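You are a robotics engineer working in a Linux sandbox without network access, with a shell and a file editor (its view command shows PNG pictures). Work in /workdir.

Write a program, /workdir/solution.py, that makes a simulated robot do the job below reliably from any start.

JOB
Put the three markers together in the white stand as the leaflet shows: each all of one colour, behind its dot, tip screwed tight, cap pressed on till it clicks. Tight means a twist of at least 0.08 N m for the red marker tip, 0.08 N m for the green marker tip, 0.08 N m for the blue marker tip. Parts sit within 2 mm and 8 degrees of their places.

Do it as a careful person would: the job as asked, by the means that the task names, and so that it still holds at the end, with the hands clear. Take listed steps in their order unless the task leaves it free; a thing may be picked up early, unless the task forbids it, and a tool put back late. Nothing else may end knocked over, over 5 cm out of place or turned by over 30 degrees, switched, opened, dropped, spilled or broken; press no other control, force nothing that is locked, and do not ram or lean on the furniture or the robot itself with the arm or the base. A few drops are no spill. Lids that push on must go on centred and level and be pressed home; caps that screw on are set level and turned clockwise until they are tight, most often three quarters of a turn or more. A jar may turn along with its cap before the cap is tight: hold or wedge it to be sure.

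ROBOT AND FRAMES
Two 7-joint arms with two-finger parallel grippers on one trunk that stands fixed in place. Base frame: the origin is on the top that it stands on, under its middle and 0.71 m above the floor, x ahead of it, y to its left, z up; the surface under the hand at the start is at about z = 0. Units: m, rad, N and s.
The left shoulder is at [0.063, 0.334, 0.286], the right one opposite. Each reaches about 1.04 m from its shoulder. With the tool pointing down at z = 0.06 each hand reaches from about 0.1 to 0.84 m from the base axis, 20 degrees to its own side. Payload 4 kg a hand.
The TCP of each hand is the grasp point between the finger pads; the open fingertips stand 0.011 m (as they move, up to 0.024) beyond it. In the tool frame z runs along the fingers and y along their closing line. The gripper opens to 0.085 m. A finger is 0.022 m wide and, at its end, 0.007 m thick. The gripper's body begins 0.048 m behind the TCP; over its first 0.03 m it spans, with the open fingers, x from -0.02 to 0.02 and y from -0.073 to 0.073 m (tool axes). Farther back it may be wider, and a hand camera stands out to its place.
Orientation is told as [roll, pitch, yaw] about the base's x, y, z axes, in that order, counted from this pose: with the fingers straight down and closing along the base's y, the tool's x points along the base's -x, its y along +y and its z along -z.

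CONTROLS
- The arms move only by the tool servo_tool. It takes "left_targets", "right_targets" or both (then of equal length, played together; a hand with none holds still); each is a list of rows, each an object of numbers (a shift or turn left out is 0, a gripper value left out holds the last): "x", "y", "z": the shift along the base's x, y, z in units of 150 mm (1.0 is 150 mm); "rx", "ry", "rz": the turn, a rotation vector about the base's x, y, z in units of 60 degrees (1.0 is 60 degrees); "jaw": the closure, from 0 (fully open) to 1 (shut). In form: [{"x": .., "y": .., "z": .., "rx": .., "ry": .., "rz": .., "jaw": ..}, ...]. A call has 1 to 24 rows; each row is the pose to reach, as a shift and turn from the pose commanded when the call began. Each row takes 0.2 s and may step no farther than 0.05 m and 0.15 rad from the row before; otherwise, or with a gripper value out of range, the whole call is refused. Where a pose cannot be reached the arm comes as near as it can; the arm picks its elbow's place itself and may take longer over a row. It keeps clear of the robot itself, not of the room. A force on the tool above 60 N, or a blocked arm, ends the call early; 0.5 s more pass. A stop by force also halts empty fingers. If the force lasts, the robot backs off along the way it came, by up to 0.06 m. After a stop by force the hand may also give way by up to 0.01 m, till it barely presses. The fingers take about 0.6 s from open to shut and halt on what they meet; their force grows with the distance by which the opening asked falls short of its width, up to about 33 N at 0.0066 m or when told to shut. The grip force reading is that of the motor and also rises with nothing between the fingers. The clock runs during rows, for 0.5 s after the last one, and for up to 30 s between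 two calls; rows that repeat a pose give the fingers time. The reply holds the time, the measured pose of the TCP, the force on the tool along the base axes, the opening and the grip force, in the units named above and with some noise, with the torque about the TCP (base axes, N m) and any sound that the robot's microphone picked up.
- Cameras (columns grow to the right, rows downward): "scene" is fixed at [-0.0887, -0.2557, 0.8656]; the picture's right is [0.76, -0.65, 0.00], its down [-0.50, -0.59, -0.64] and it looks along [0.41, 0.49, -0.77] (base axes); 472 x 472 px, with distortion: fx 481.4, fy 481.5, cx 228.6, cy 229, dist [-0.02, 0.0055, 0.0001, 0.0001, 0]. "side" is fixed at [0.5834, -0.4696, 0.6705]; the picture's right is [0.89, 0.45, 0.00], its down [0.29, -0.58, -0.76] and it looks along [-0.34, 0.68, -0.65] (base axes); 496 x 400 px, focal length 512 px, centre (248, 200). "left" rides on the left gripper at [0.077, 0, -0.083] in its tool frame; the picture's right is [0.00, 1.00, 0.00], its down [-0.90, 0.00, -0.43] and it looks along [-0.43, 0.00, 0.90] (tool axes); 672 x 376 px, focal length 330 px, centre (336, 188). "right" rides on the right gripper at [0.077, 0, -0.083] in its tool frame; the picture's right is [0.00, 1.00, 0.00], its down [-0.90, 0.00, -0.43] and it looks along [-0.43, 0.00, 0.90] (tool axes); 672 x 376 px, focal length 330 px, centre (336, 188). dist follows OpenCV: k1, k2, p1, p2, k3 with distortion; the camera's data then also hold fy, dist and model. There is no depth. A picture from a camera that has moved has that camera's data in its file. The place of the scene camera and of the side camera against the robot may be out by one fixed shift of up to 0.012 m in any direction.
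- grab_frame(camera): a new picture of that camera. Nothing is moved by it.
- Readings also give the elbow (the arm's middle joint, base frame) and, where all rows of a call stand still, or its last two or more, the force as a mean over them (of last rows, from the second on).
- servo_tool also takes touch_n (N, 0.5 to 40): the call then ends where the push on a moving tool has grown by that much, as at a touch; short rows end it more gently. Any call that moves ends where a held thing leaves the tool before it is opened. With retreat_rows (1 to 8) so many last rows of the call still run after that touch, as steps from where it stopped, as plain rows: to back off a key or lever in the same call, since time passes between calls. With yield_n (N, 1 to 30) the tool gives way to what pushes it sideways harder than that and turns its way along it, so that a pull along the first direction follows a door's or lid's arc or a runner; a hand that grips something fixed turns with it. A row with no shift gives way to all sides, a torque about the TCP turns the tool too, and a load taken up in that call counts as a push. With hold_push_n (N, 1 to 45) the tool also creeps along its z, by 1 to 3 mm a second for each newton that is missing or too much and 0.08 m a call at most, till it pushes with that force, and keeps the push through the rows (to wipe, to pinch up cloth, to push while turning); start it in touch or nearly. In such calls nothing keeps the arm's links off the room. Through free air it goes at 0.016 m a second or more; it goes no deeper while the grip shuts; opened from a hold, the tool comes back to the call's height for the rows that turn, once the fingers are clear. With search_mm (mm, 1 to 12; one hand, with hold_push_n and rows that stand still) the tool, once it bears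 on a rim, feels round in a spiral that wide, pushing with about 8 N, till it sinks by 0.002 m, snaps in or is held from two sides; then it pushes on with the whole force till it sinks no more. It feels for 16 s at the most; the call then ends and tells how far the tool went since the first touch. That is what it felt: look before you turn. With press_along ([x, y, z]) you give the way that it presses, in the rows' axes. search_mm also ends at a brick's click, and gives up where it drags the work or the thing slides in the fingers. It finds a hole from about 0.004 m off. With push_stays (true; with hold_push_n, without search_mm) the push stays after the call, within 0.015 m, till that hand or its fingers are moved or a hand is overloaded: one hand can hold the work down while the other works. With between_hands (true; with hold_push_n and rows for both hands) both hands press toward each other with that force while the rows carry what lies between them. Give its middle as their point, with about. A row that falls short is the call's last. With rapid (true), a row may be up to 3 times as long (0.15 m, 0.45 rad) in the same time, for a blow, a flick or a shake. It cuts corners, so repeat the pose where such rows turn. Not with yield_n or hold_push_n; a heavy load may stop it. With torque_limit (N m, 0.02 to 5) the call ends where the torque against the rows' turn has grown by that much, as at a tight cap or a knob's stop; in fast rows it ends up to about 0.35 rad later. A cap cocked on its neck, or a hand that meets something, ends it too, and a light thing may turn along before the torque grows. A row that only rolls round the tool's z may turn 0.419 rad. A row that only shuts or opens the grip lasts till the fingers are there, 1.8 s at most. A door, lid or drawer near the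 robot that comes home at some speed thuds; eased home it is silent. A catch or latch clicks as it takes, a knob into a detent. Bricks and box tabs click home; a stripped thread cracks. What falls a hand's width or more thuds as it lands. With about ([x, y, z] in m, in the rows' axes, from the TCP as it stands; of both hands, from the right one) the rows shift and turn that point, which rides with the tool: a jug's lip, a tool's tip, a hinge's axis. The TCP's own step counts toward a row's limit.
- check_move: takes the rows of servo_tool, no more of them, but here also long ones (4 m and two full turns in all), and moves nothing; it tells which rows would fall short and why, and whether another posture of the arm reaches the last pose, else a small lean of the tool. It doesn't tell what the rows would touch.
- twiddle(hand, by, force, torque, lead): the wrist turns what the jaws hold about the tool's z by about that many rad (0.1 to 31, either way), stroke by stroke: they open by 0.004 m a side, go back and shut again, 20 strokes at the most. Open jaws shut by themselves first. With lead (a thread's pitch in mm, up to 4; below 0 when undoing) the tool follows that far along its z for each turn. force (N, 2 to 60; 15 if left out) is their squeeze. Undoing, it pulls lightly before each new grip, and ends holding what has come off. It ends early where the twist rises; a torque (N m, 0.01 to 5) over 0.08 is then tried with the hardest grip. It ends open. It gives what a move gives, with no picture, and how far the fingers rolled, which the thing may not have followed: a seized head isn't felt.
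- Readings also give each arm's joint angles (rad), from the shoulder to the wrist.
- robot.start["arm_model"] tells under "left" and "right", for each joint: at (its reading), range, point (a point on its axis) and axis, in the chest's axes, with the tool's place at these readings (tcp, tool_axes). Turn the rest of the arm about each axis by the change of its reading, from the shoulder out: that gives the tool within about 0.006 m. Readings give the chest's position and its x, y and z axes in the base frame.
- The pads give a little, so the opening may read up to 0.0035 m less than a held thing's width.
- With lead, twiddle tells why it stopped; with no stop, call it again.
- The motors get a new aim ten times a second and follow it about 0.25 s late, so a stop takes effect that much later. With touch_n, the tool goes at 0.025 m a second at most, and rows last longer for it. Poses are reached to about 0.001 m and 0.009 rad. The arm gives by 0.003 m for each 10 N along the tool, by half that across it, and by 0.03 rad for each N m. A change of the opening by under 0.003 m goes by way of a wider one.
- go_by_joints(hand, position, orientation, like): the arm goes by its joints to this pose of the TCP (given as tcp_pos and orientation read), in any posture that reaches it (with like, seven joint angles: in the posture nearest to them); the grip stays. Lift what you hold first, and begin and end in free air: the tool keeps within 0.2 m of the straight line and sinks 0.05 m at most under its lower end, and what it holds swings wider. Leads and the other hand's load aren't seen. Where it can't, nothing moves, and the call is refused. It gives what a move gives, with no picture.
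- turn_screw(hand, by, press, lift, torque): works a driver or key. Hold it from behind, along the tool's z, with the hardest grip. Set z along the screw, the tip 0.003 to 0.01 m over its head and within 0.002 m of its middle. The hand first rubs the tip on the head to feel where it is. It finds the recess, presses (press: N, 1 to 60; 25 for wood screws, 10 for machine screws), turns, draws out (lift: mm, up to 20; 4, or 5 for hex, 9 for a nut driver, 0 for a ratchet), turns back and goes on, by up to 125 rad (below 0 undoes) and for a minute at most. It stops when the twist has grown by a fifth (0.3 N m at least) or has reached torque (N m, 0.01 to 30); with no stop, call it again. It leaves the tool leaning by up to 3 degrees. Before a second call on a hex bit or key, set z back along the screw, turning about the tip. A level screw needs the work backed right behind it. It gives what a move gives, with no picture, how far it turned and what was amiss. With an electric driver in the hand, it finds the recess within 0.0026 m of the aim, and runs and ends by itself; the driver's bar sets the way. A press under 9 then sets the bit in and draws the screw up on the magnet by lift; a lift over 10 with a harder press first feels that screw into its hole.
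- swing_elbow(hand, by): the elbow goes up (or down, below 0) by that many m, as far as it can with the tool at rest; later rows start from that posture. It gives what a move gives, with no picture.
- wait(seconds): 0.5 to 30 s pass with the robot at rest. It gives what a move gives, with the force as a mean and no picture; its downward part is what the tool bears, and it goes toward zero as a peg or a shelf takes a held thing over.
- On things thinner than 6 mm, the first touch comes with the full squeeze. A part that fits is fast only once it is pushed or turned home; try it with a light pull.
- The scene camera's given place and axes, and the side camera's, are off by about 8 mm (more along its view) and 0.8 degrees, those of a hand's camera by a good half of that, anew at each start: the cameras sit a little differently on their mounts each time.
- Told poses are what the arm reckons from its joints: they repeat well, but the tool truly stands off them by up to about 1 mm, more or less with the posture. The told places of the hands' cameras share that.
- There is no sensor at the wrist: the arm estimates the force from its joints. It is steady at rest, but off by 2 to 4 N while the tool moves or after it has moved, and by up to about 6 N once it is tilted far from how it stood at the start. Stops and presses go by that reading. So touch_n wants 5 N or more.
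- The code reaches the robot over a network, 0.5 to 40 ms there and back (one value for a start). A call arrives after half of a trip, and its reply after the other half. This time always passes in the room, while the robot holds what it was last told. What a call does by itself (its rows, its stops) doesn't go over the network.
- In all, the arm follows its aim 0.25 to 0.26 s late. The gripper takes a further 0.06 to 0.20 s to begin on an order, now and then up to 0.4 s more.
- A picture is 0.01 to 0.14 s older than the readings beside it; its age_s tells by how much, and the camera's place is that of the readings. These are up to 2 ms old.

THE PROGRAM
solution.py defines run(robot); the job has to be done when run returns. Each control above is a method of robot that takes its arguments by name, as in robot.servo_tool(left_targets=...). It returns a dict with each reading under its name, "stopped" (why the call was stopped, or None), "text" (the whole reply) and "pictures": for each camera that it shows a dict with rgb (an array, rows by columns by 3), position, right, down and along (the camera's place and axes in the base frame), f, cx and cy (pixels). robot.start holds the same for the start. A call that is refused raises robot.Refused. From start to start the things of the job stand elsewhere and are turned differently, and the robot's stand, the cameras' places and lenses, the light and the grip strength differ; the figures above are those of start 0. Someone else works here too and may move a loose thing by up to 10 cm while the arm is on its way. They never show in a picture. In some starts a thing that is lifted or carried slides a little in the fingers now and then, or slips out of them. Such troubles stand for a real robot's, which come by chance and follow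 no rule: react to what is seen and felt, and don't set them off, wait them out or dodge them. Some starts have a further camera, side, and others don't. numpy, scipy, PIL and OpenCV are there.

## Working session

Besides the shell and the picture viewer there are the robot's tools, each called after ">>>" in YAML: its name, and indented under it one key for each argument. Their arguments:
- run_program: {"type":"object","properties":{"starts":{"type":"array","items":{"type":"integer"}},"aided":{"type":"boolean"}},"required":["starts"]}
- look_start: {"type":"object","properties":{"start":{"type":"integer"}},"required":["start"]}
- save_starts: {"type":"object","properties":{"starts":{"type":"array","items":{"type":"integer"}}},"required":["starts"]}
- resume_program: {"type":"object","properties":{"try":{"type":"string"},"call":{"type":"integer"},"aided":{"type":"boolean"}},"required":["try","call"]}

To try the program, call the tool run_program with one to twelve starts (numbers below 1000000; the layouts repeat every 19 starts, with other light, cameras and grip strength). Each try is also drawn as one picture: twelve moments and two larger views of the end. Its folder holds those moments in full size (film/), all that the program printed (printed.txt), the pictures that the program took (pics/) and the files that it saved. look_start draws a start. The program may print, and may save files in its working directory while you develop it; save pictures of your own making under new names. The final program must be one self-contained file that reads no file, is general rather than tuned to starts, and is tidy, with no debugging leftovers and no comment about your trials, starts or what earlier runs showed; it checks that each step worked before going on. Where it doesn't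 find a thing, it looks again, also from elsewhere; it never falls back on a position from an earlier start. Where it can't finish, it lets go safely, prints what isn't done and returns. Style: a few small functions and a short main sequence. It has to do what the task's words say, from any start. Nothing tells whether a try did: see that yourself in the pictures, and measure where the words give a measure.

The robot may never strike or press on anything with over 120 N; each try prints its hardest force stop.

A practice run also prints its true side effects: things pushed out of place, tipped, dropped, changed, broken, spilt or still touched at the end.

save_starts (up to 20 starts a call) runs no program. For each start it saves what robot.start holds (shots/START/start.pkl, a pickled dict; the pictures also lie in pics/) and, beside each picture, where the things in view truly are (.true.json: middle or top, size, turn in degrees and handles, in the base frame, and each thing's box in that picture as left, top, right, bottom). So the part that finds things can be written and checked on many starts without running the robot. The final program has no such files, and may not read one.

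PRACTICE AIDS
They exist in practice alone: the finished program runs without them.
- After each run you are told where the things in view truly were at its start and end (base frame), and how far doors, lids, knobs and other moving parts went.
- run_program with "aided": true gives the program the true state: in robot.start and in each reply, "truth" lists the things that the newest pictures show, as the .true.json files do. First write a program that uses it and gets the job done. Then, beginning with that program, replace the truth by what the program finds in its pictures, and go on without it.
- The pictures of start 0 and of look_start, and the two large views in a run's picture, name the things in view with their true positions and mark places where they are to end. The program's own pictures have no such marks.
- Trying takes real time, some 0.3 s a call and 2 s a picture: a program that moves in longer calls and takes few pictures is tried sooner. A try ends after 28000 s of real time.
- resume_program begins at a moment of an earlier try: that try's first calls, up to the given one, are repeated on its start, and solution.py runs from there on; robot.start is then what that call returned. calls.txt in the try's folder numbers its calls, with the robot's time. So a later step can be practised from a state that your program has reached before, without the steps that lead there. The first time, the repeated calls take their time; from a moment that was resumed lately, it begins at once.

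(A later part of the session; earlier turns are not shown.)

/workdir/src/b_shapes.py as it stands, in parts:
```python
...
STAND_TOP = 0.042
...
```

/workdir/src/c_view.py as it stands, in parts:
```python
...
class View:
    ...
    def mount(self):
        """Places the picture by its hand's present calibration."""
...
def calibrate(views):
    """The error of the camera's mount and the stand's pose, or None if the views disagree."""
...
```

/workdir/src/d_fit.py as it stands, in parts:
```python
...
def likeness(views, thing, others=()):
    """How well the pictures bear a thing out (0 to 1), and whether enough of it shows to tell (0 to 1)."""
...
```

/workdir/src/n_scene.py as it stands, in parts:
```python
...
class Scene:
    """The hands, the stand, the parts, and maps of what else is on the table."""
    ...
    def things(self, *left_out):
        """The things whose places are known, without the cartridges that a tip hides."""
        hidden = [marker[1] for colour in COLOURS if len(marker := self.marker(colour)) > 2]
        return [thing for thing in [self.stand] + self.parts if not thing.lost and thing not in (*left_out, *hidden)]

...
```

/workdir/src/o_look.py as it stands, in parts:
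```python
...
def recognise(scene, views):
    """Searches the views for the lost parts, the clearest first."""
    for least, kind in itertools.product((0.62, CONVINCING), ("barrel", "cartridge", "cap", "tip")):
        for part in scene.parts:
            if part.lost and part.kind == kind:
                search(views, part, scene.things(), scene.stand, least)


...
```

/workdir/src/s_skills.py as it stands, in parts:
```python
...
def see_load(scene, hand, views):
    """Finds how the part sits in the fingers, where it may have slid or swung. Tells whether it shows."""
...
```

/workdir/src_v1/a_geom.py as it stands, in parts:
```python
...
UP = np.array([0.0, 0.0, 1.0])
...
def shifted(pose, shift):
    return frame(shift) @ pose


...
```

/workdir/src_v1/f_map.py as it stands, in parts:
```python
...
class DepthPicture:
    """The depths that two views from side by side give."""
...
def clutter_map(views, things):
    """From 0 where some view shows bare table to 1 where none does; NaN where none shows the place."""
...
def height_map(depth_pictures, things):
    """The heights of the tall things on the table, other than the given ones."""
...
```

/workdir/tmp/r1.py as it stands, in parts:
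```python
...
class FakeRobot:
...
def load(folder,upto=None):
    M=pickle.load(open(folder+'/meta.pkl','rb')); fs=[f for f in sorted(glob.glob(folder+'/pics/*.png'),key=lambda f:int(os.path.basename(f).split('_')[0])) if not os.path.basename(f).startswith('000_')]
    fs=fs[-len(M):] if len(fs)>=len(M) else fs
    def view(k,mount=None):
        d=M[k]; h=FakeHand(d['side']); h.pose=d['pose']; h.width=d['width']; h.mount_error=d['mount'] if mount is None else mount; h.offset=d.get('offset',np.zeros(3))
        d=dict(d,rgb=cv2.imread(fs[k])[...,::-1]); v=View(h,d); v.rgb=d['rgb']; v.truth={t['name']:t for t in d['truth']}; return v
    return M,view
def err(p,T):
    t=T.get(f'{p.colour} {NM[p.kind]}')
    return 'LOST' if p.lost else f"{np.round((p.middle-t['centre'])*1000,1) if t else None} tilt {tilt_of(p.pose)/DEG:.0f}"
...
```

```bash
cd /workdir; cat > tmp/r5.py <<'E'
# replay of the whole survey computation
exec(open('tmp/r1.py').read().split("if __name__")[0])
import resource
def rss(): return resource.getrusage(resource.RUSAGE_SELF).ru_maxrss//1024
def survey_views(folder):
    M,view=load(folder)
    V=[view(k,np.eye(4)) for k in range(28)]; T={}
    sc=Scene(FakeRobot(0))
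    for W in (V[:14],V[14:]):
        for v in W: v.hand.offset=np.zeros(3); v.mount()
        e,pose=calibrate(W)
        if sc.stand.pose is None: sc.stand.pose=shifted(pose,UP*(STAND_TOP-pose[2,3]))
        for v in W: v.hand.mount_error=e; v.hand.offset=sc.stand.pose[:3,3]-pose[:3,3]; v.mount(); T.update(v.truth)
    return sc,V,T
if __name__=='__main__':
  for folder in sys.argv[1:]:
    sc,V,T=survey_views(folder); print(rss(),flush=True)
    W=[V[k] for k in (0,2,4,6,14,16,18,20,10,11,12,13,24,25,26,27)]
    _s=search
    def search(views,part,*a):
        t=time.time(); _s(views,part,*a); print('  ',part,a[-1],f'{time.time()-t:.1f}s',rss(),err(part,T),'' if part.lost else round(likeness(views,part,a[0])[0],2),flush=True)
    recognise.__globals__['search']=search
    recognise(sc,W)
    t=time.time(); C=clutter_map(V,sc.things()); print('clutter',time.time()-t,rss(),flush=True)
    D=[DepthPicture(V[k],V[k+1]) for k in (0,2,4,6,8,14,16,18,20,22)]; print('depth',time.time()-t,rss(),flush=True)
    H=height_map(D,sc.things()); print('heights',time.time()-t,rss(),flush=True)
    recognise.__globals__['search']=_s
E
export OMP_NUM_THREADS=1; timeout 300 ./py tmp/r5.py runs/012_start3 > tmp/o1 2>&1 & timeout 300 ./py tmp/r5.py runs/012_start8; wait; cat tmp/o1; ls -la --time-style=full-iso runs/012_start3 runs/012_start5| cut -c30-
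```

```text
373
   red barrel 0.62 2.3s 389 [-0.7  0.7 -0.5] tilt 0 0.92
   green barrel 0.62 2.1s 389 [ 0.   0.7 -1.9] tilt 0 0.85
   blue barrel 0.62 2.1s 389 [-0.2  0.6 -1.2] tilt 0 0.89
   red cartridge 0.62 1.5s 389 [-0.3  0.4 -0. ] tilt 0 0.9
   green cartridge 0.62 1.4s 389 [-0.6  0.2  0.1] tilt 0 0.86
   blue cartridge 0.62 1.8s 389 [-0.3  0.4  0.1] tilt 0 0.75
   red cap 0.62 1.4s 389 [-0.3  0.8 -0.2] tilt 0 0.87
   green cap 0.62 1.7s 389 [-0.3  0.3 -0.8] tilt 88 0.91
   blue cap 0.62 2.3s 389 [-0.3  0.2 -0.1] tilt 0 0.7
   red tip 0.62 1.3s 390 [-0.5  0.4 -0.6] tilt 0 0.84
   green tip 0.62 1.0s 390 [-0.4  0.3 -0.9] tilt 1 0.75
   blue tip 0.62 1.2s 390 [-0.3  0.8 -1.3] tilt 8 0.75
clutter 0.8570072650909424 400
depth 2.2650184631347656 540
heights 2.4528543949127197 540
375
   red barrel 0.62 2.4s 390 [ 0.2  0.1 -0.6] tilt 90 0.89
   green barrel 0.62 2.0s 390 [ 1.   0.2 -1.7] tilt 1 0.79
   blue barrel 0.62 3.0s 390 [ 0.5 -0.1 -0.8] tilt 0 0.85
   red cartridge 0.62 1.7s 390 [ 0.2 -0.1  0.5] tilt 1 0.94
   green cartridge 0.62 1.1s 390 [ 0.2 -0.2  0.2] tilt 0 0.93
   blue cartridge 0.62 1.1s 390 [ 0.2 -0.1  0.4] tilt 1 0.77
   red cap 0.62 1.8s 390 [0.6 0.1 0. ] tilt 6 0.85
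   green cap 0.62 1.2s 390 [ 0.2 -0.2 -0.2] tilt 0 0.85
   blue cap 0.62 1.4s 390 [ 0.6 -0.  -0.4] tilt 88 0.91
   red tip 0.62 1.5s 390 [-0.2  0.1 -0.5] tilt 1 0.86
   green tip 0.62 1.1s 390 [ 0.4  0.2 -0.7] tilt 1 0.77
   blue tip 0.62 1.1s 390 [ 0.3  0.  -1.1] tilt 1 0.79
clutter 0.7587966918945312 400
depth 2.3390989303588867 542
heights 2.520925760269165 542


4096 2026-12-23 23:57:32.789931995 +0000 .
4096 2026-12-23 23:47:18.029906065 +0000 ..
1729 1970-01-01 00:00:00.000000000 +0000 calls.txt
4096 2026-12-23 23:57:32.653931989 +0000 film
1963 1970-01-01 00:00:00.000000000 +0000 film.png
5243 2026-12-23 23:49:12.188040986 +0000 log.txt
9529 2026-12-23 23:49:12.188040986 +0000 meta.pkl
4096 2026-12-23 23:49:12.054581401 +0000 pics
   0 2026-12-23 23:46:28.112838881 +0000 printed.txt
2404 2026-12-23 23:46:27.476199175 +0000 solution.py



4096 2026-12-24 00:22:19.145994687 +0000 .
4096 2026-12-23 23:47:18.029906065 +0000 ..
9673 1970-01-01 00:00:00.000000000 +0000 calls.txt
4096 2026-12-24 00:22:18.977994680 +0000 film
0296 1970-01-01 00:00:00.000000000 +0000 film.png
6067 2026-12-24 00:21:28.753992561 +0000 log.txt
9012 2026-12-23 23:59:02.745427156 +0000 maps.pkl
9286 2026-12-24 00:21:20.758536306 +0000 meta.pkl
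4096 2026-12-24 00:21:20.709992222 +0000 pics
  99 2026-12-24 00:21:28.753992561 +0000 printed.txt
2404 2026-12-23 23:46:30.837285889 +0000 solution.py
```

```bash
cd /workdir; awk '/best_plan.*blue barrel try 0/{f=1} f{print} /put.*blue barrel released/{exit}' runs/012_start6/log.txt | cut -c1-260 | grep -v "check\|view" | head -42
cat > tmp/mv.py <<'E'
import pickle,sys,numpy as np,re
for f in sys.argv[1:]:
    M=pickle.load(open(f+'/meta.pkl','rb')); last={}; out=[]
    for k,d in enumerate(M):
        for t in d['truth']:
            c=np.array(t['centre']); n=t['name']
            if n in last:
                e=np.linalg.norm(c-last[n][0])
                own=re.match(r'(red|green|blue) (marker (barrel|tip|cap)|ink cartridge)$',n)
                held=np.linalg.norm(c[:2]-d['pose'][:2,3])<0.07 and d['width']<0.03
                if e>0.003 and not held and not (own and last[n][2]): out.append(f'v{k} {n} {np.round((c-last[n][0])*1000)}')
            last[n]=(c,k,np.linalg.norm(c[:2]-d['pose'][:2,3])<0.07 and d['width']<0.03)
    print(f[5:],out)
E
python3 tmp/mv.py runs/012_start{1,2,4,5,6,7,10,12,13,14} | cut -c1-600
```

```text
  best_plan (0.0s) blue barrel try 0 cost 1.7 left final=True pick[0.3294 0.1605 0.0848] roll 206 lean 0 gz 0.085 put[ 0.2992 -0.0567  0.109 ] roll 117 lean 0 goaltilt 0
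      . mv l 168.2 [0.3011, 0.0596, 0.1633] [0, 0, 59] F [-0.1, 0.0, -2.8] w 0.0348 j 0.2 0.5 -0.8 2.0 0.4 0.9 0.8 ez 0.67  
      . mv l 172.0 [0.3294, 0.1609, 0.1641] [0, 0, 173] F [-0.9, -1.6, -0.6] w 0.0348 j 0.3 0.2 -0.3 2.1 0.1 0.8 -0.6 ez 0.69  
  approach (0.2s) True blue barrel: at [329.4 160.7  48. ] tilt 0.0 yaw 111 | err [ 1.4 -0.3 -1. ] true tilt 0 yaw 113 lk 0.81
      . mv l 174.8 [0.329, 0.1598, 0.1257] [0, 0, 171] F [-0.7, -0.2, 0.3] w 0.0348 j 0.3 0.3 -0.3 2.2 0.2 0.7 -0.6 ez 0.68  
      . mv l 175.8 [0.3292, 0.1617, 0.1257] [0, 0, 171] F [-0.8, -1.2, -1.1] w 0.0348 j 0.3 0.3 -0.3 2.2 0.2 0.7 -0.6 ez 0.68  
      . mv l 176.9 [0.3298, 0.1609, 0.1259] [0, -1, 171] F [-0.3, -0.6, -0.5] w 0.0348 j 0.3 0.3 -0.3 2.2 0.2 0.7 -0.6 ez 0.68  
      . mv l 179.9 [0.3296, 0.1606, 0.083] [0, -1, 171] F [-0.7, -1.3, -0.1] w 0.0348 j 0.3 0.4 -0.3 2.2 0.2 0.5 -0.6 ez 0.67 {'touch_n': 8} 
      . mv l 181.3 [0.3298, 0.1606, 0.0834] [0, -1, 171] F [0.0, -0.4, 0.4] w 0.0259 j 0.3 0.4 -0.3 2.2 0.2 0.5 -0.6 ez 0.67  
      . mv l 182.8 [0.3295, 0.1605, 0.1132] [0, 0, 171] F [-0.5, -0.4, -1.1] w 0.0259 j 0.3 0.4 -0.3 2.2 0.2 0.6 -0.6 ez 0.68  
      . mv l 184.5 [0.3291, 0.1603, 0.2253] [0, 0, 171] F [-0.9, -1.4, -1.0] w 0.0259 j 0.2 0.1 -0.4 2.0 0.1 1.0 -0.5 ez 0.7  
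      . mv l 188.3 [0.3002, -0.0571, 0.2262] [0, 0, 59] F [0.0, 0.4, -1.1] w 0.0259 j 0.5 0.6 -0.8 1.6 0.4 1.2 0.7 ez 0.65  
      . mv l 189.2 [0.2993, -0.0559, 0.196] [0, 0, 59] F [-1.0, 0.0, 0.2] w 0.0259 j 0.5 0.6 -0.8 1.6 0.4 1.1 0.7 ez 0.64  
  see_load (0.0s) True blue barrel: at [300.3 -55.5 161.4] tilt 0.1 yaw -1 | err [ 1.3 -0.5  0.4] true tilt 0 yaw 0 lk 0.95/1.0 in tool [-0.5 -0.7 84. ] axis [-0.004  0.001 -1.   ]
  see_seat (0.0s) True stand: at [293.9   1.5  29. ] tilt 0.0 yaw -1 | err [ 0.9 -0.5  0. ] true tilt 0 yaw -1 lk 0.93/1.0
      . mv l 192.0 [0.2977, -0.0575, 0.1298] [0, 0, 59] F [0.6, -0.7, -0.7] w 0.0259 j 0.6 0.7 -0.7 1.7 0.5 1.0 0.6 ez 0.62  
      . mv l 192.9 [0.2984, -0.0565, 0.1301] [0, 0, 59] F [-0.2, -1.1, 0.1] w 0.0259 j 0.6 0.7 -0.7 1.7 0.5 1.0 0.6 ez 0.62  
      . mv l 195.0 [0.2979, -0.0573, 0.124] [0, 0, 58] F [-1.7, 0.0, -0.1] w 0.0259 j 0.6 0.7 -0.7 1.7 0.5 0.9 0.6 ez 0.62 {'touch_n': 8} ['stopped in row 4 (left hand): TOUCH']
      . mv l 195.9 [0.2985, -0.0571, 0.1454] [0, 0, 59] F [-1.4, -0.2, -1.8] w 0.0259 j 0.5 0.6 -0.7 1.7 0.5 1.0 0.6 ez 0.62  
      . mv l 197.0 [0.2987, -0.0559, 0.1981] [0, 0, 59] F [0.1, -0.7, -1.7] w 0.0259 j 0.5 0.6 -0.8 1.6 0.4 1.1 0.7 ez 0.64  
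      . mv l 197.9 [0.2988, -0.0574, 0.1977] [0, 0, 59] F [-0.1, -0.6, -1.6] w 0.0259 j 0.5 0.6 -0.8 1.6 0.4 1.1 0.7 ez 0.64  
      . mv l 198.9 [0.2979, -0.0571, 0.1957] [1, 0, 59] F [0.2, -0.5, 0.1] w 0.0259 j 0.5 0.6 -0.8 1.6 0.4 1.1 0.7 ez 0.64  
  see_load (0.0s) True blue barrel: at [298.9 -56.3 161.1] tilt 0.4 yaw -1 | err [ 0.9 -0.3  0.1] true tilt 0 yaw 0 lk 0.94/1.0 in tool [-0.8 -0.9 84. ] axis [-0.004  0.002 -1.   ]
  see_seat (0.0s) True stand: at [293.9   1.4  29. ] tilt 0.0 yaw -1 | err [ 0.9 -0.6  0. ] true tilt 0 yaw -1 lk 0.91/1.0
      . mv l 201.7 [0.2982, -0.0579, 0.1308] [0, 0, 58] F [0.0, -0.9, 0.2] w 0.0259 j 0.6 0.7 -0.7 1.7 0.5 1.0 0.6 ez 0.62  
      . mv l 203.3 [0.2981, -0.0581, 0.1241] [0, 0, 59] F [-0.6, -0.6, -0.5] w 0.0259 j 0.6 0.7 -0.7 1.7 0.5 0.9 0.6 ez 0.62 {'touch_n': 8} ['stopped in row 4 (left hand): TOUCH']
      . mv l 204.8 [0.2986, -0.0577, 0.1462] [0, 0, 59] F [0.8, -0.1, -1.4] w 0.0259 j 0.6 0.6 -0.7 1.7 0.5 1.0 0.7 ez 0.63  
      . mv l 205.9 [0.2981, -0.0573, 0.1985] [0, 0, 59] F [-0.5, 0.4, -1.3] w 0.0259 j 0.5 0.6 -0.8 1.6 0.4 1.1 0.7 ez 0.64  
      . mv l 206.8 [0.2981, -0.0574, 0.1975] [0, 0, 59] F [-0.5, -1.1, 0.1] w 0.0259 j 0.5 0.6 -0.8 1.6 0.4 1.1 0.7 ez 0.64  
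      . mv l 207.8 [0.2981, -0.0577, 0.1958] [0, 0, 59] F [0.5, -1.4, -0.1] w 0.0259 j 0.5 0.6 -0.8 1.6 0.4 1.1 0.7 ez 0.64  
  see_load (0.0s) True blue barrel: at [299.  -56.9 161. ] tilt 0.4 yaw -1 | err [ 1.  -0.9  0. ] true tilt 0 yaw 0 lk 0.95/1.0 in tool [-0.7 -0.7 84.1] axis [-0.003  0.    -1.   ]
  see_seat (0.0s) True stand: at [293.9   1.5  29. ] tilt 0.0 yaw -1 | err [ 0.9 -0.5  0. ] true tilt 0 yaw -1 lk 0.92/1.0
      . mv l 210.7 [0.2971, -0.0573, 0.1295] [0, 0, 58] F [-0.9, -0.8, 0.1] w 0.0259 j 0.6 0.7 -0.7 1.7 0.5 0.9 0.6 ez 0.62  
      . mv l 211.6 [0.2986, -0.0569, 0.1306] [0, 0, 59] F [-0.1, 0.5, -0.9] w 0.0259 j 0.6 0.7 -0.7 1.7 0.5 1.0 0.6 ez 0.62  
      . mv l 213.2 [0.2991, -0.0573, 0.1254] [0, 0, 59] F [-2.0, 0.2, 1.6] w 0.0259 j 0.6 0.7 -0.7 1.7 0.5 0.9 0.6 ez 0.62 {'touch_n': 8} ['stopped in row 4 (left hand): TOUCH']
      . mv l 214.1 [0.2992, -0.0564, 0.145] [0, 0, 59] F [-0.7, -1.3, -1.3] w 0.0259 j 0.6 0.6 -0.7 1.7 0.5 1.0 0.7 ez 0.63  
      . mv l 215.7 [0.2989, -0.0571, 0.1984] [0, 0, 59] F [0.0, -1.0, -1.3] w 0.0259 j 0.5 0.6 -0.8 1.6 0.4 1.1 0.7 ez 0.64  
      . mv l 216.7 [0.2984, -0.0575, 0.1983] [0, -1, 59] F [0.2, -0.4, -1.5] w 0.0259 j 0.5 0.6 -0.8 1.6 0.4 1.1 0.7 ez 0.64  
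      . mv l 217.6 [0.298, -0.0562, 0.1955] [0, 0, 59] F [0.1, -1.0, -0.2] w 0.0259 j 0.5 0.6 -0.8 1.6 0.4 1.1 0.7 ez 0.64  
  see_load (0.0s) True blue barrel: at [298.9 -56.2 161.2] tilt 0.1 yaw -1 | err [ 0.9 -0.2  0.2] true tilt 0 yaw 0 lk 0.96/1.0 in tool [-0.7 -0.6 83.9] axis [ 0.002  0.    -1.   ]
  see_seat (0.0s) True stand: at [293.9   1.6  29. ] tilt 0.0 yaw -1 | err [ 0.9 -0.4  0. ] true tilt 0 yaw -1 lk 0.92/1.0
      . mv l 220.3 [0.2985, -0.0572, 0.1295] [0, 0, 59] F [0.1, -0.4, -0.5] w 0.0259 j 0.6 0.7 -0.7 1.7 0.5 0.9 0.7 ez 0.62  
012_start1 []
012_start2 []
012_start4 []
012_start5 []
012_start6 []
012_start7 []
012_start10 []
012_start12 []
012_start13 []
012_start14 []
```

```bash
cd /workdir; cat > tmp/st.py <<'E'
import re,sys,numpy as np
G={'barrel':85,'cartridge':95,'tip':28.5,'cap':36}
ins={};slides=[]
for f in sys.argv[1:]:
    L=open(f+'/log.txt').read().split('\n'); cur=None
    for l in L:
        if m:=re.match(r'  best_plan \S+ (\w+) (\w+) .*final=(\w+).* gz (\S+)',l): cur=(m[1],m[2],m[3]=='True'); it=None
        elif (m:=re.match(r'  see_load.*lk (\S+)/.* in tool \[(.*?)\] axis \[(.*?)\]',l)):
            it=np.array(m[2].split(),float); ax=np.array(m[3].split(),float)
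            if cur[2] and (abs(it[2]-G[cur[1]])>3.5 or np.hypot(*ax[:2])>0.04 or np.hypot(*it[:2])>2.5 or float(m[1])<0.6): slides.append((f[-8:],cur,it,ax,m[1]))
        elif cur and cur[2] and it is not None and 'touch_n' in l:
            z=float(re.search(r'\[[^\]]*, ([-\d.]+)\]',l)[1])*1000
            ins.setdefault(cur[1],[]).append((round(z-it[2]),'T'*('TOUCH' in l)+'s'*('snap' in l)))
for k,v in ins.items():
    from collections import Counter
    print(k,sorted(Counter(v).items()))
for s in slides: print(s)
E
python3 tmp/st.py runs/012_start{1,2,4,5,6,7,10,12,13,14}; grep -h twiddle runs/012_start*/log.txt | sed -E "s/.*(ez [0-9.]+).*rolled: ([-0-9.]+).*strokes: ([0-9]+)(.*)/\1 \2 \3 \4/; s/stopped: the twist at the wrist rose to the torque asked for/TQ/; s/[]',]//g" | paste - - | head -32; grep -h go_by runs/012_start{1,5}/log.txt | cut -c1-150 | head -8; grep -h "heard" runs/012_start*/log.txt | grep -o "heard: [a-z ]*" | sort | uniq -c
```

```text
barrel [((23, ''), 7), ((23, 'T'), 5), ((24, ''), 11), ((24, 'T'), 3), ((25, ''), 2), ((26, 'T'), 2), ((40, 'T'), 4), ((41, 'T'), 2)]
cartridge [((50, ''), 2), ((51, ''), 8), ((52, ''), 10), ((53, ''), 6), ((53, 'T'), 1), ((54, ''), 1), ((54, 'T'), 1), ((55, 'T'), 1)]
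tip [((114, ''), 2), ((115, ''), 9), ((115, 'T'), 2), ((116, ''), 7), ((116, 'T'), 5), ((117, ''), 1), ((117, 'T'), 2), ((118, ''), 1), ((118, 'T'), 1)]
cap [((126, 'Ts'), 1), ((127, 'Ts'), 6), ((127, 's'), 1), ((128, 'Ts'), 13), ((129, 'Ts'), 7), ((130, 'Ts'), 2)]
('2_start4', ('red', 'cartridge', True), array([-0.9, -0.5, 98.8]), array([-0.014,  0.011, -1.   ]), '0.69')
('2_start5', ('red', 'cartridge', True), array([ 2.5,  0. , 90.4]), array([ 0.015, -0.001, -1.   ]), '0.79')
('2_start6', ('green', 'cartridge', True), array([-0.8,  0.7, 98.7]), array([-0.013, -0.011, -1.   ]), '0.82')
('2_start7', ('red', 'cartridge', True), array([ 1.1,  0.6, 91.4]), array([ 0.016, -0.008, -1.   ]), '0.78')
('_start10', ('blue', 'cartridge', True), array([ 0.6,  0.6, 96.3]), array([-0.005,  0.001, -1.   ]), '0.58')
('_start12', ('blue', 'cap', True), array([ 0.4, -0.1, 34.5]), array([-0.044, -0.001, -0.999]), '0.97')
ez 0.65 15.621 7  TQ	ez 0.65 0.035 2  TQ
ez 0.67 15.795 7  TQ	ez 0.67 0.052 2  TQ
ez 0.68 15.516 7  TQ	ez 0.68 0.035 2  TQ
ez 0.67 16.109 7  TQ	ez 0.67 0.035 2  TQ
ez 0.69 15.516 7  TQ	ez 0.69 0.192 2  TQ
ez 0.61 15.882 7  TQ	ez 0.61 0.157 2  TQ
ez 0.66 15.708 7  TQ	ez 0.66 0.035 2  TQ
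ez 0.61 15.83 7  TQ	ez 0.61 0.035 2  TQ
ez 0.64 15.708 7  TQ	ez 0.64 0.052 2  TQ
ez 0.66 15.795 7  TQ	ez 0.66 0.157 2  TQ
ez 0.69 15.516 7  TQ	ez 0.68 0.157 2  TQ
ez 0.62 15.568 7  TQ	ez 0.62 0.035 2  TQ
ez 0.67 15.621 7  TQ	ez 0.66 0.052 2  TQ
ez 0.65 15.621 7  TQ	ez 0.64 0.209 2  TQ
ez 0.62 15.446 7  TQ	ez 0.62 0.035 2  TQ
ez 0.67 15.533 7  TQ	ez 0.67 0.035 2  TQ
ez 0.67 15.795 7  TQ	ez 0.67 0.035 2  TQ
ez 0.66 15.603 7  TQ	ez 0.66 0.035 2  TQ
ez 0.69 15.516 7  TQ	ez 0.69 0.052 2  TQ
ez 0.65 15.621 7  TQ	ez 0.65 0.035 2  TQ
ez 0.63 15.568 7  TQ	ez 0.63 0.035 2  TQ
ez 0.65 15.621 7  TQ	ez 0.65 0.035 2  TQ
ez 0.69 15.638 7  TQ	ez 0.69 0.14 2  TQ
ez 0.63 15.446 7  TQ	ez 0.62 0.035 2  TQ
ez 0.67 15.9 7  TQ	ez 0.67 0.035 2  TQ
ez 0.68 15.795 7  TQ	ez 0.68 0.035 2  TQ
ez 0.67 15.603 7  TQ	ez 0.67 0.035 2  TQ
ez 0.67 15.795 7  TQ	ez 0.66 0.035 2  TQ
ez 0.67 15.9 7  TQ	ez 0.67 0.035 2  TQ
ez 0.66 15.743 7  TQ	ez 0.66 0.035 2  TQ
      . go_by_joints r 5.4 [0.3266, -0.5342, 0.3498] [0, 0, -102] F [1.4, 0.5, 1.0] w 0.0852 j -0.7 0.1 -0.1 1.7 0.0 1.4 2.0 ez 0.71 {'position': [0.3
      . go_by_joints l 52.9 [0.332, 0.5357, 0.3496] [0, 0, -71] F [-1.3, -0.2, 2.0] w 0.0852 j -0.5 0.1 0.1 1.7 -0.0 1.4 -1.2 ez 0.71 {'position': [0.
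      . go_by_joints r 104.7 [0.3259, -0.5341, 0.3496] [0, 0, 65] F [1.4, 1.1, -1.0] w 0.0852 j -0.6 0.1 0.1 1.7 -0.0 1.4 -1.3 ez 0.71 {'position': [0
      . go_by_joints l 560.7 [0.3317, 0.5356, 0.3496] [0, 0, 160] F [-2.3, -0.1, 0.8] w 0.0387 j -0.6 0.1 0.1 1.6 -0.0 1.4 1.0 ez 0.71 {'position': [0
      . go_by_joints r 750.8 [0.326, -0.534, 0.3497] [0, 0, -149] F [0.3, -0.2, -0.8] w 0.0348 j -0.7 0.1 -0.0 1.7 -0.0 1.4 1.2 ez 0.71 {'position': [
      . go_by_joints l 800.5 [0.3324, 0.5352, 0.3494] [0, 0, -53] F [-2.3, -0.7, 1.2] w 0.0852 j -0.5 0.1 0.1 1.7 -0.0 1.4 -1.6 ez 0.71 {'position': [
      . go_by_joints r 5.2 [0.3337, -0.5338, 0.3501] [0, 0, 29] F [0.2, 2.3, -1.1] w 0.0852 j -0.5 0.1 0.1 1.6 -0.0 1.4 -2.0 ez 0.71 {'position': [0.3
      . go_by_joints l 52.6 [0.3319, 0.5356, 0.35] [0, 0, -69] F [0.8, -2.7, 0.7] w 0.0852 j -0.5 0.1 0.2 1.6 -0.0 1.4 -1.3 ez 0.71 {'position': [0.33
     30 heard: snap
```

View /workdir/runs/012_start5/film.png

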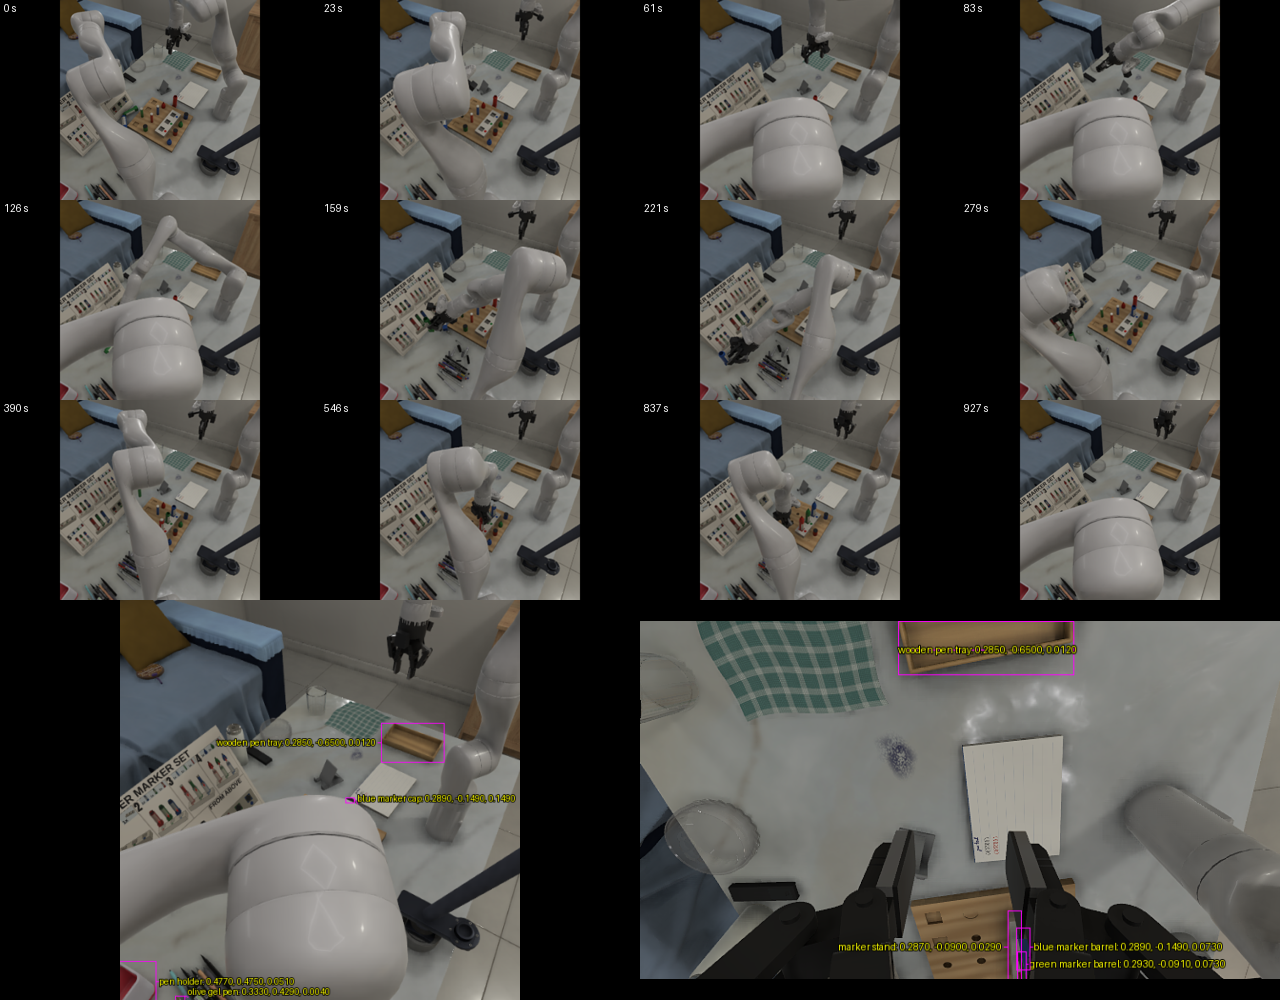

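```bash
cd /workdir && cat build.sh && wc -l src/*.py && cat src/a_geom.py src/b_shapes.py src/c_view.py
```

```text
# usage: sh build.sh [final]
if [ "$1" = final ]; then cat src/[a-w]_*.py > solution.py; else cat src/[a-w]_*.py src/dev.py > solution.py; fi
python3 -c "import ast;ast.parse(open('solution.py').read())"; python3 -m pyflakes solution.py 2>/dev/null | head; wc -l solution.py
  102 src/a_geom.py
  112 src/b_shapes.py
  116 src/c_view.py
  110 src/d_fit.py
   80 src/dev.py
  105 src/e_search.py
  105 src/f_map.py
  153 src/m_hand.py
  100 src/n_scene.py
  140 src/o_look.py
  141 src/p_plan.py
  185 src/s_skills.py
   61 src/w_main.py
 1510 total
"""Puts three poster markers together in their stand: barrels, cartridges, tips, caps.

Both hand cameras calibrate themselves on the stand. Parts are found by fitting their shapes to
the pictures, and are looked at again before each grasp, in the hand and after each step.
"""
import itertools
from dataclasses import dataclass

import cv2
import numpy as np
from scipy.optimize import least_squares
from scipy.spatial.transform import Rotation

MM = 0.001
DEG = np.pi / 180
UP = np.array([0.0, 0.0, 1.0])
COLOURS = ("red", "green", "blue")


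class Trouble(Exception):
    """A step did not go as it should."""


# ---------------------------------------------------------------- poses (4 x 4 matrices)

def frame(position=(0, 0, 0), turn=(0, 0, 0)):
    pose = np.eye(4)
    pose[:3, :3] = cv2.Rodrigues(np.array(turn, float))[0]
    pose[:3, 3] = position
    return pose


def inverse(pose):
    return np.linalg.inv(pose)


def placed(pose, points):
    """The points as they lie in a pose, or in each of a stack of poses."""
    shift = pose[:3, 3] if pose.ndim == 2 else pose[..., None, :3, 3]
    return np.asarray(points) @ np.swapaxes(pose[..., :3, :3], -1, -2) + shift


def shifted(pose, shift):
    return frame(shift) @ pose


def raised(pose, height):
    return shifted(pose, UP * max(0.0, height - pose[2, 3]))


def turn_of(pose):
    return Rotation.from_matrix(pose[:3, :3]).as_rotvec()


def length(vector):
    return np.linalg.norm(vector, axis=-1)


def unit(vector):
    return vector / np.maximum(length(vector), 1e-12)[..., None]


def wrapped(angle):
    return (angle + np.pi) % (2 * np.pi) - np.pi


def turn_between(a, b):
    """The shortest turn that takes the direction a to the direction b."""
    normal = np.cross(a, b)
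    if length(normal) < 1e-9 and np.dot(a, b) < 0:
        return np.array([np.pi, 0, 0])
    return unit(normal) * np.arctan2(length(normal), np.dot(a, b))


def tilt_of(pose):
    return np.arccos(np.clip(pose[2, 2], -1, 1))


def straightened(pose, pivot=0.0):
    """The pose set upright, about a point that far up its z."""
    point = placed(pose, UP * pivot)
    return frame(point, turn_between(pose[:3, 2], UP)) @ frame(-point) @ pose


def spun(angles):
    return np.array([frame(turn=UP * angle) for angle in angles])


FINGERS_DOWN = frame(turn=(0, np.pi, 0))


def tool_pose(position, yaw=0.0, lean=(0, 0, 0)):
    return frame(position, lean) @ frame(turn=UP * yaw) @ FINGERS_DOWN


def tool_yaw(tool):
    return np.arctan2(-tool[..., 1, 0] - tool[..., 0, 1], tool[..., 1, 1] - tool[..., 0, 0])


def tool_lean(tool):
    return turn_between(-UP, tool[:3, 2])


# ---------------------------------------------------------------- shapes, as convex pieces

OWN, WHITE, BLACK = "own", "white", "black"
PAINTS = COLOURS + (WHITE, BLACK)
STAND_TOP = 0.042
BOARD_TOP = 0.016
SOCKET_SIDE = {"red": 0.058, "green": 0.0, "blue": -0.058}
DOT_TO_SOCKET = 0.0245
RADIUS = {"barrel": 0.013, "cartridge": 0.008, "tip": 0.013, "cap": 0.013}
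SEAT_HEIGHT = {"barrel": 0.024, "cartridge": 0.044, "tip": 0.112, "cap": 0.128}
SUNK_TO = {"barrel": STAND_TOP, "cartridge": 0.121, "tip": -1.0, "cap": -1.0}
STEPS = tuple(SEAT_HEIGHT)


def ring(height, radius, angles=np.arange(24) * 15 * DEG):
    return np.c_[radius * np.cos(angles), radius * np.sin(angles), np.full(len(angles), height)] * MM


def square(height, half):
    corner = np.arctan2(half - 1.4, half)
    return ring(height, half / np.cos(corner), np.add.outer(np.arange(4) * np.pi / 2, (-corner, corner)).ravel())


def box(x, y, z):
    return np.array(list(itertools.product(x, y, z)), float)


def piece(paint, *rings, facing=None):
    return paint, np.vstack(rings), facing


def label_strip(first):
    edges = np.array([first, first + 28.25]) * DEG
    return piece(WHITE, ring(25.7, 12.9, edges), ring(82, 12.9, edges), facing=unit(ring(0, 1, edges).sum(0)))


# A part's z runs up from its bottom; a barrel's label and the stand's dots are toward their -x.
SHAPES = {
    "barrel": [piece(OWN, square(0, 11.2), square(2, 12.6), square(18.6, 12.6)),
               piece(OWN, ring(18.6, 12.9), ring(88, 12.9)),
               piece(OWN, ring(88, 10), ring(97.3, 10)),
               *(label_strip(113.5 + 28.25 * k) for k in range(4))],
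    "cartridge": [piece(WHITE, ring(0, 7.4), ring(0.8, 7.95), ring(6.1, 7.95)),
                  piece(OWN, ring(6.1, 7.75), ring(81.9, 7.75)),
                  piece(WHITE, ring(81.9, 7.95), ring(87.2, 7.95), ring(88, 7.4))],
    "tip": [piece(OWN, ring(0, 12.3), ring(0.8, 12.8), ring(15.3, 12.8), ring(16, 12.3)),
            piece(OWN, ring(16, 11.2), ring(25, 11.2), ring(37.7, 5.2)),
            piece(OWN, ring(37.7, 3.8), ring(44.7, 3.8), ring(47.4, 2.8), ring(48.6, 1))],
    "cap": [piece(OWN, ring(0, 12.9), ring(36.7, 12.9)),
            piece(BLACK, ring(36.7, 12.5), ring(39.8, 12.5), ring(42, 10.4))],
    "stand": [piece(WHITE, box((-0.0365, 0.0235), (-0.088, 0.088), (-0.026, 0))),
              *(piece(colour, ring(0, 6.7) + (-DOT_TO_SOCKET, y, 0), facing=UP) for colour, y in SOCKET_SIDE.items())],
}


@dataclass(eq=False)
class Thing:
    kind: str
    colour: str = ""
    pose: np.ndarray = None
    sunk_to: float = -1.0
    lost: bool = False
    done: bool = False
    tries: int = 0
    screwed: float = 0.0

    def __str__(self):
        return f"{self.colour} {self.kind}".strip()

    @property
    def size(self):
        return max(points[:, 2].max() for _, points, _ in SHAPES[self.kind])

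    @property
    def middle(self):
        return placed(self.pose, UP * self.size / 2)

    def at(self, pose, sunk_to=-1.0):
        return Thing(self.kind, self.colour, pose, sunk_to)


def fingertips(opening):
    """How far the fingers reach beyond the TCP."""
    return np.sqrt(0.0575 ** 2 - (opening / 2 - 0.0055) ** 2) - 0.033


def finger_boxes(opening):
    """The moving parts of the gripper in the tool's frame."""
    half, end = opening / 2, fingertips(opening)
    return [box((-wide, wide), (side * (half + inner), side * (half + outer)), (end - back, end - front))
            for side in (-1, 1)
            for wide, inner, outer, front, back in ((0.011, 0, 0.008, 0, 0.02), (0.011, 0, 0.013, 0.02, 0.04),
                                                    (0.014, 0.002, 0.031, 0.038, 0.058),
                                                    (0.02, -0.002, 0.016, 0.05, 0.09))]



def box_skin(corners, spacing):
    """Points all over the faces of a box."""
    low, high = corners.min(0), corners.max(0)
    points = box(*(np.linspace(a, b, int((b - a) / spacing) + 2) for a, b in zip(low, high)))
    return points[(np.isclose(points, low) | np.isclose(points, high)).any(1)]


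def hand_skin(opening):
    """Points all over the hand and its wrist, in the tool's frame."""
    fingers = [box_skin(corners, 0.006 if number % 4 < 2 else 0.012) for number, corners in enumerate(finger_boxes(opening))]
    fittings = [box((-0.02, 0.02), (-0.068, 0.068), (-0.09, -0.05)), box((0.04, 0.097), (-0.02, 0.02), (-0.11, -0.066)),
                box((-0.06, -0.04), (-0.02, 0.02), (-0.115, -0.08)), box((0.04, 0.087), (-0.045, 0.045), (-0.18, -0.14))]
    wrist = [ring(-back, 40 if back < 120 else 50, np.arange(18) * 20 * DEG) for back in range(65, 370, 25)]
    return np.vstack(fingers + [box_skin(corners, 0.014) for corners in fittings] + wrist)

# ---------------------------------------------------------------- pictures

def ramp(value, low, high):
    return np.clip((value - low) / (high - low), 0, 1)


def balanced(rgb):
    """The picture scaled so that the grey table comes out at about 1 in each channel."""
    image = rgb.astype(np.float32)
    samples = cv2.blur(image, (5, 5))[::4, ::4].reshape(-1, 3)
    top, level = samples.max(1), samples.mean(1)
    grey = (samples.min(1) > 0.7 * top) & (level > np.median(level)) & (top < 245)
    return image / np.median(samples[grey] if grey.sum() > 100 else level[:, None], axis=0)


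def paint_masks(image):
    r, g, b = cv2.split(cv2.GaussianBlur(image, (0, 0), 0.8))
    top, least = np.maximum.reduce([r, g, b]), np.minimum.reduce([r, g, b])
    tints = np.minimum([r - g, g - (r + b) / 2, b - 1.5 * g + r / 2], [r - 2 * g + b, g - b, 2 * b - 1.6 * r])
    plain = ramp((top - least) / (top + 0.15), 0.38, 0.24)
    return [*ramp(tints / (top + 0.08), 0.07, 0.22), plain * ramp(top, 0.35, 0.6), plain * ramp(top, 0.8, 0.55)]


class View:
    """A picture from a hand's camera."""

    def __init__(self, hand, picture):
        self.hand, self.tool, self.opening = hand, shifted(hand.pose, -hand.offset), hand.width
        axes = np.transpose([picture["right"], picture["down"], picture["along"]])
        self.told = frame(picture["position"], Rotation.from_matrix(axes).as_rotvec())
        self.focal, self.centre = picture["f"], np.array([picture["cx"], picture["cy"]]) - 0.5
        self.image = balanced(picture["rgb"])
        self.masks = paint_masks(self.image)
        self.size = np.array(self.image.shape[1::-1])
        self.mount()

    def mount(self):
        """Places the picture by its hand's present calibration."""
        self.pose = shifted(self.told @ self.hand.mount_error, self.hand.offset)
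        self.eye, self.from_base = self.pose[:3, 3], inverse(self.pose)
        self.open_air = np.ones(self.image.shape[:2], np.uint8)
        for corners in finger_boxes(self.opening):
            pixels = self.pixels(placed(self.tool, corners) + self.hand.offset)
            cv2.fillConvexPoly(self.open_air, cv2.convexHull(pixels.astype(np.int32)), 0)

    def pixels(self, points):
        seen = placed(self.from_base, points)
        return seen[..., :2] / np.maximum(seen[..., 2:], 0.01) * self.focal + self.centre

    def on_level(self, pixels, height):
        rays = np.c_[(pixels - self.centre) / self.focal, np.ones(len(pixels))] @ self.pose[:3, :3].T
        return self.eye + rays * ((height - self.eye[2]) / np.minimum(rays[:, 2], -0.05))[:, None]


def looked_up(image, pixels, outside=0):
    """The image's values at the nearest pixels."""
    u, v = np.rint(pixels[..., 0]).astype(int), np.rint(pixels[..., 1]).astype(int)
    inside = (u >= 0) & (u < image.shape[1]) & (v >= 0) & (v < image.shape[0])
    return np.where(inside, image[v * inside, u * inside], outside)


def sampled(image, pixels):
    return cv2.remap(image, pixels.astype(np.float32), None, cv2.INTER_LINEAR, borderMode=cv2.BORDER_REPLICATE)


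# ---------------------------------------------------------------- the stand, and calibration on its dots

def dot_places(stand_pose):
    return placed(stand_pose, [(-DOT_TO_SOCKET, y, 0) for y in SOCKET_SIDE.values()])


def round_spots(view, mask):
    """The pixels of the dot-sized spots of a colour that have white around them."""
    count, labels, stats, middles = cv2.connectedComponentsWithStats((mask > 0.9).astype(np.uint8))
    spots, rim = [], ring(0, 9.5)
    for area, middle, place in zip(stats[1:, 4], middles[1:], view.on_level(middles[1:], STAND_TOP)):
        expected = cv2.contourArea(view.pixels(place + ring(0, 6.7)).astype(np.float32))
        if 0.6 < area / (expected + 1) < 1.7 and looked_up(view.masks[3], view.pixels(place + rim)).mean() > 0.6:
            spots.append(middle)
    return spots


def find_dots(view):
    """The pixels of the stand's three dots, or None."""
    for pixels in itertools.product(*(round_spots(view, mask) for mask in view.masks[:3])):
        red, green, blue = view.on_level(np.array(pixels), STAND_TOP)
        if length(red + blue - 2 * green) < 6 * MM and abs(length(red - blue) - 0.116) < 0.012:
            return np.array(pixels)
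    return None


def stand_pose_from(view, pixels):
    red, green, blue = view.on_level(pixels, STAND_TOP)
    yaw = np.arctan2(*(red - blue)[1::-1]) - np.pi / 2
    return frame(green, UP * yaw) @ frame((DOT_TO_SOCKET, 0, 0))


def calibrate(views):
    """The error of the camera's mount and the stand's pose, or None if the views disagree."""
    sightings = [(view, dots) for view in views if (dots := find_dots(view)) is not None]
    if len(sightings) < 4:
        return None
    first = stand_pose_from(*sightings[-1])

    def misses(x):
        dots = dot_places(first @ frame(x[6:9], UP * x[9]))
        seen = [placed(inverse(view.told @ frame(x[:3], x[3:6])), dots) for view, _ in sightings]
        errors = [at[:, :2] / at[:, 2:] * view.focal + view.centre - pixels for at, (view, pixels) in zip(seen, sightings)]
        return np.r_[np.ravel(errors), x[:3] / 0.03, x[8] / 0.002]

    best = least_squares(misses, np.zeros(10), loss="soft_l1", f_scale=0.5, x_scale=0.01)
    if np.percentile(np.abs(best.fun), 90) > 1.2:
        return None
    return frame(best.x[:3], best.x[3:6]), first @ frame(best.x[6:9], UP * best.x[9])
```

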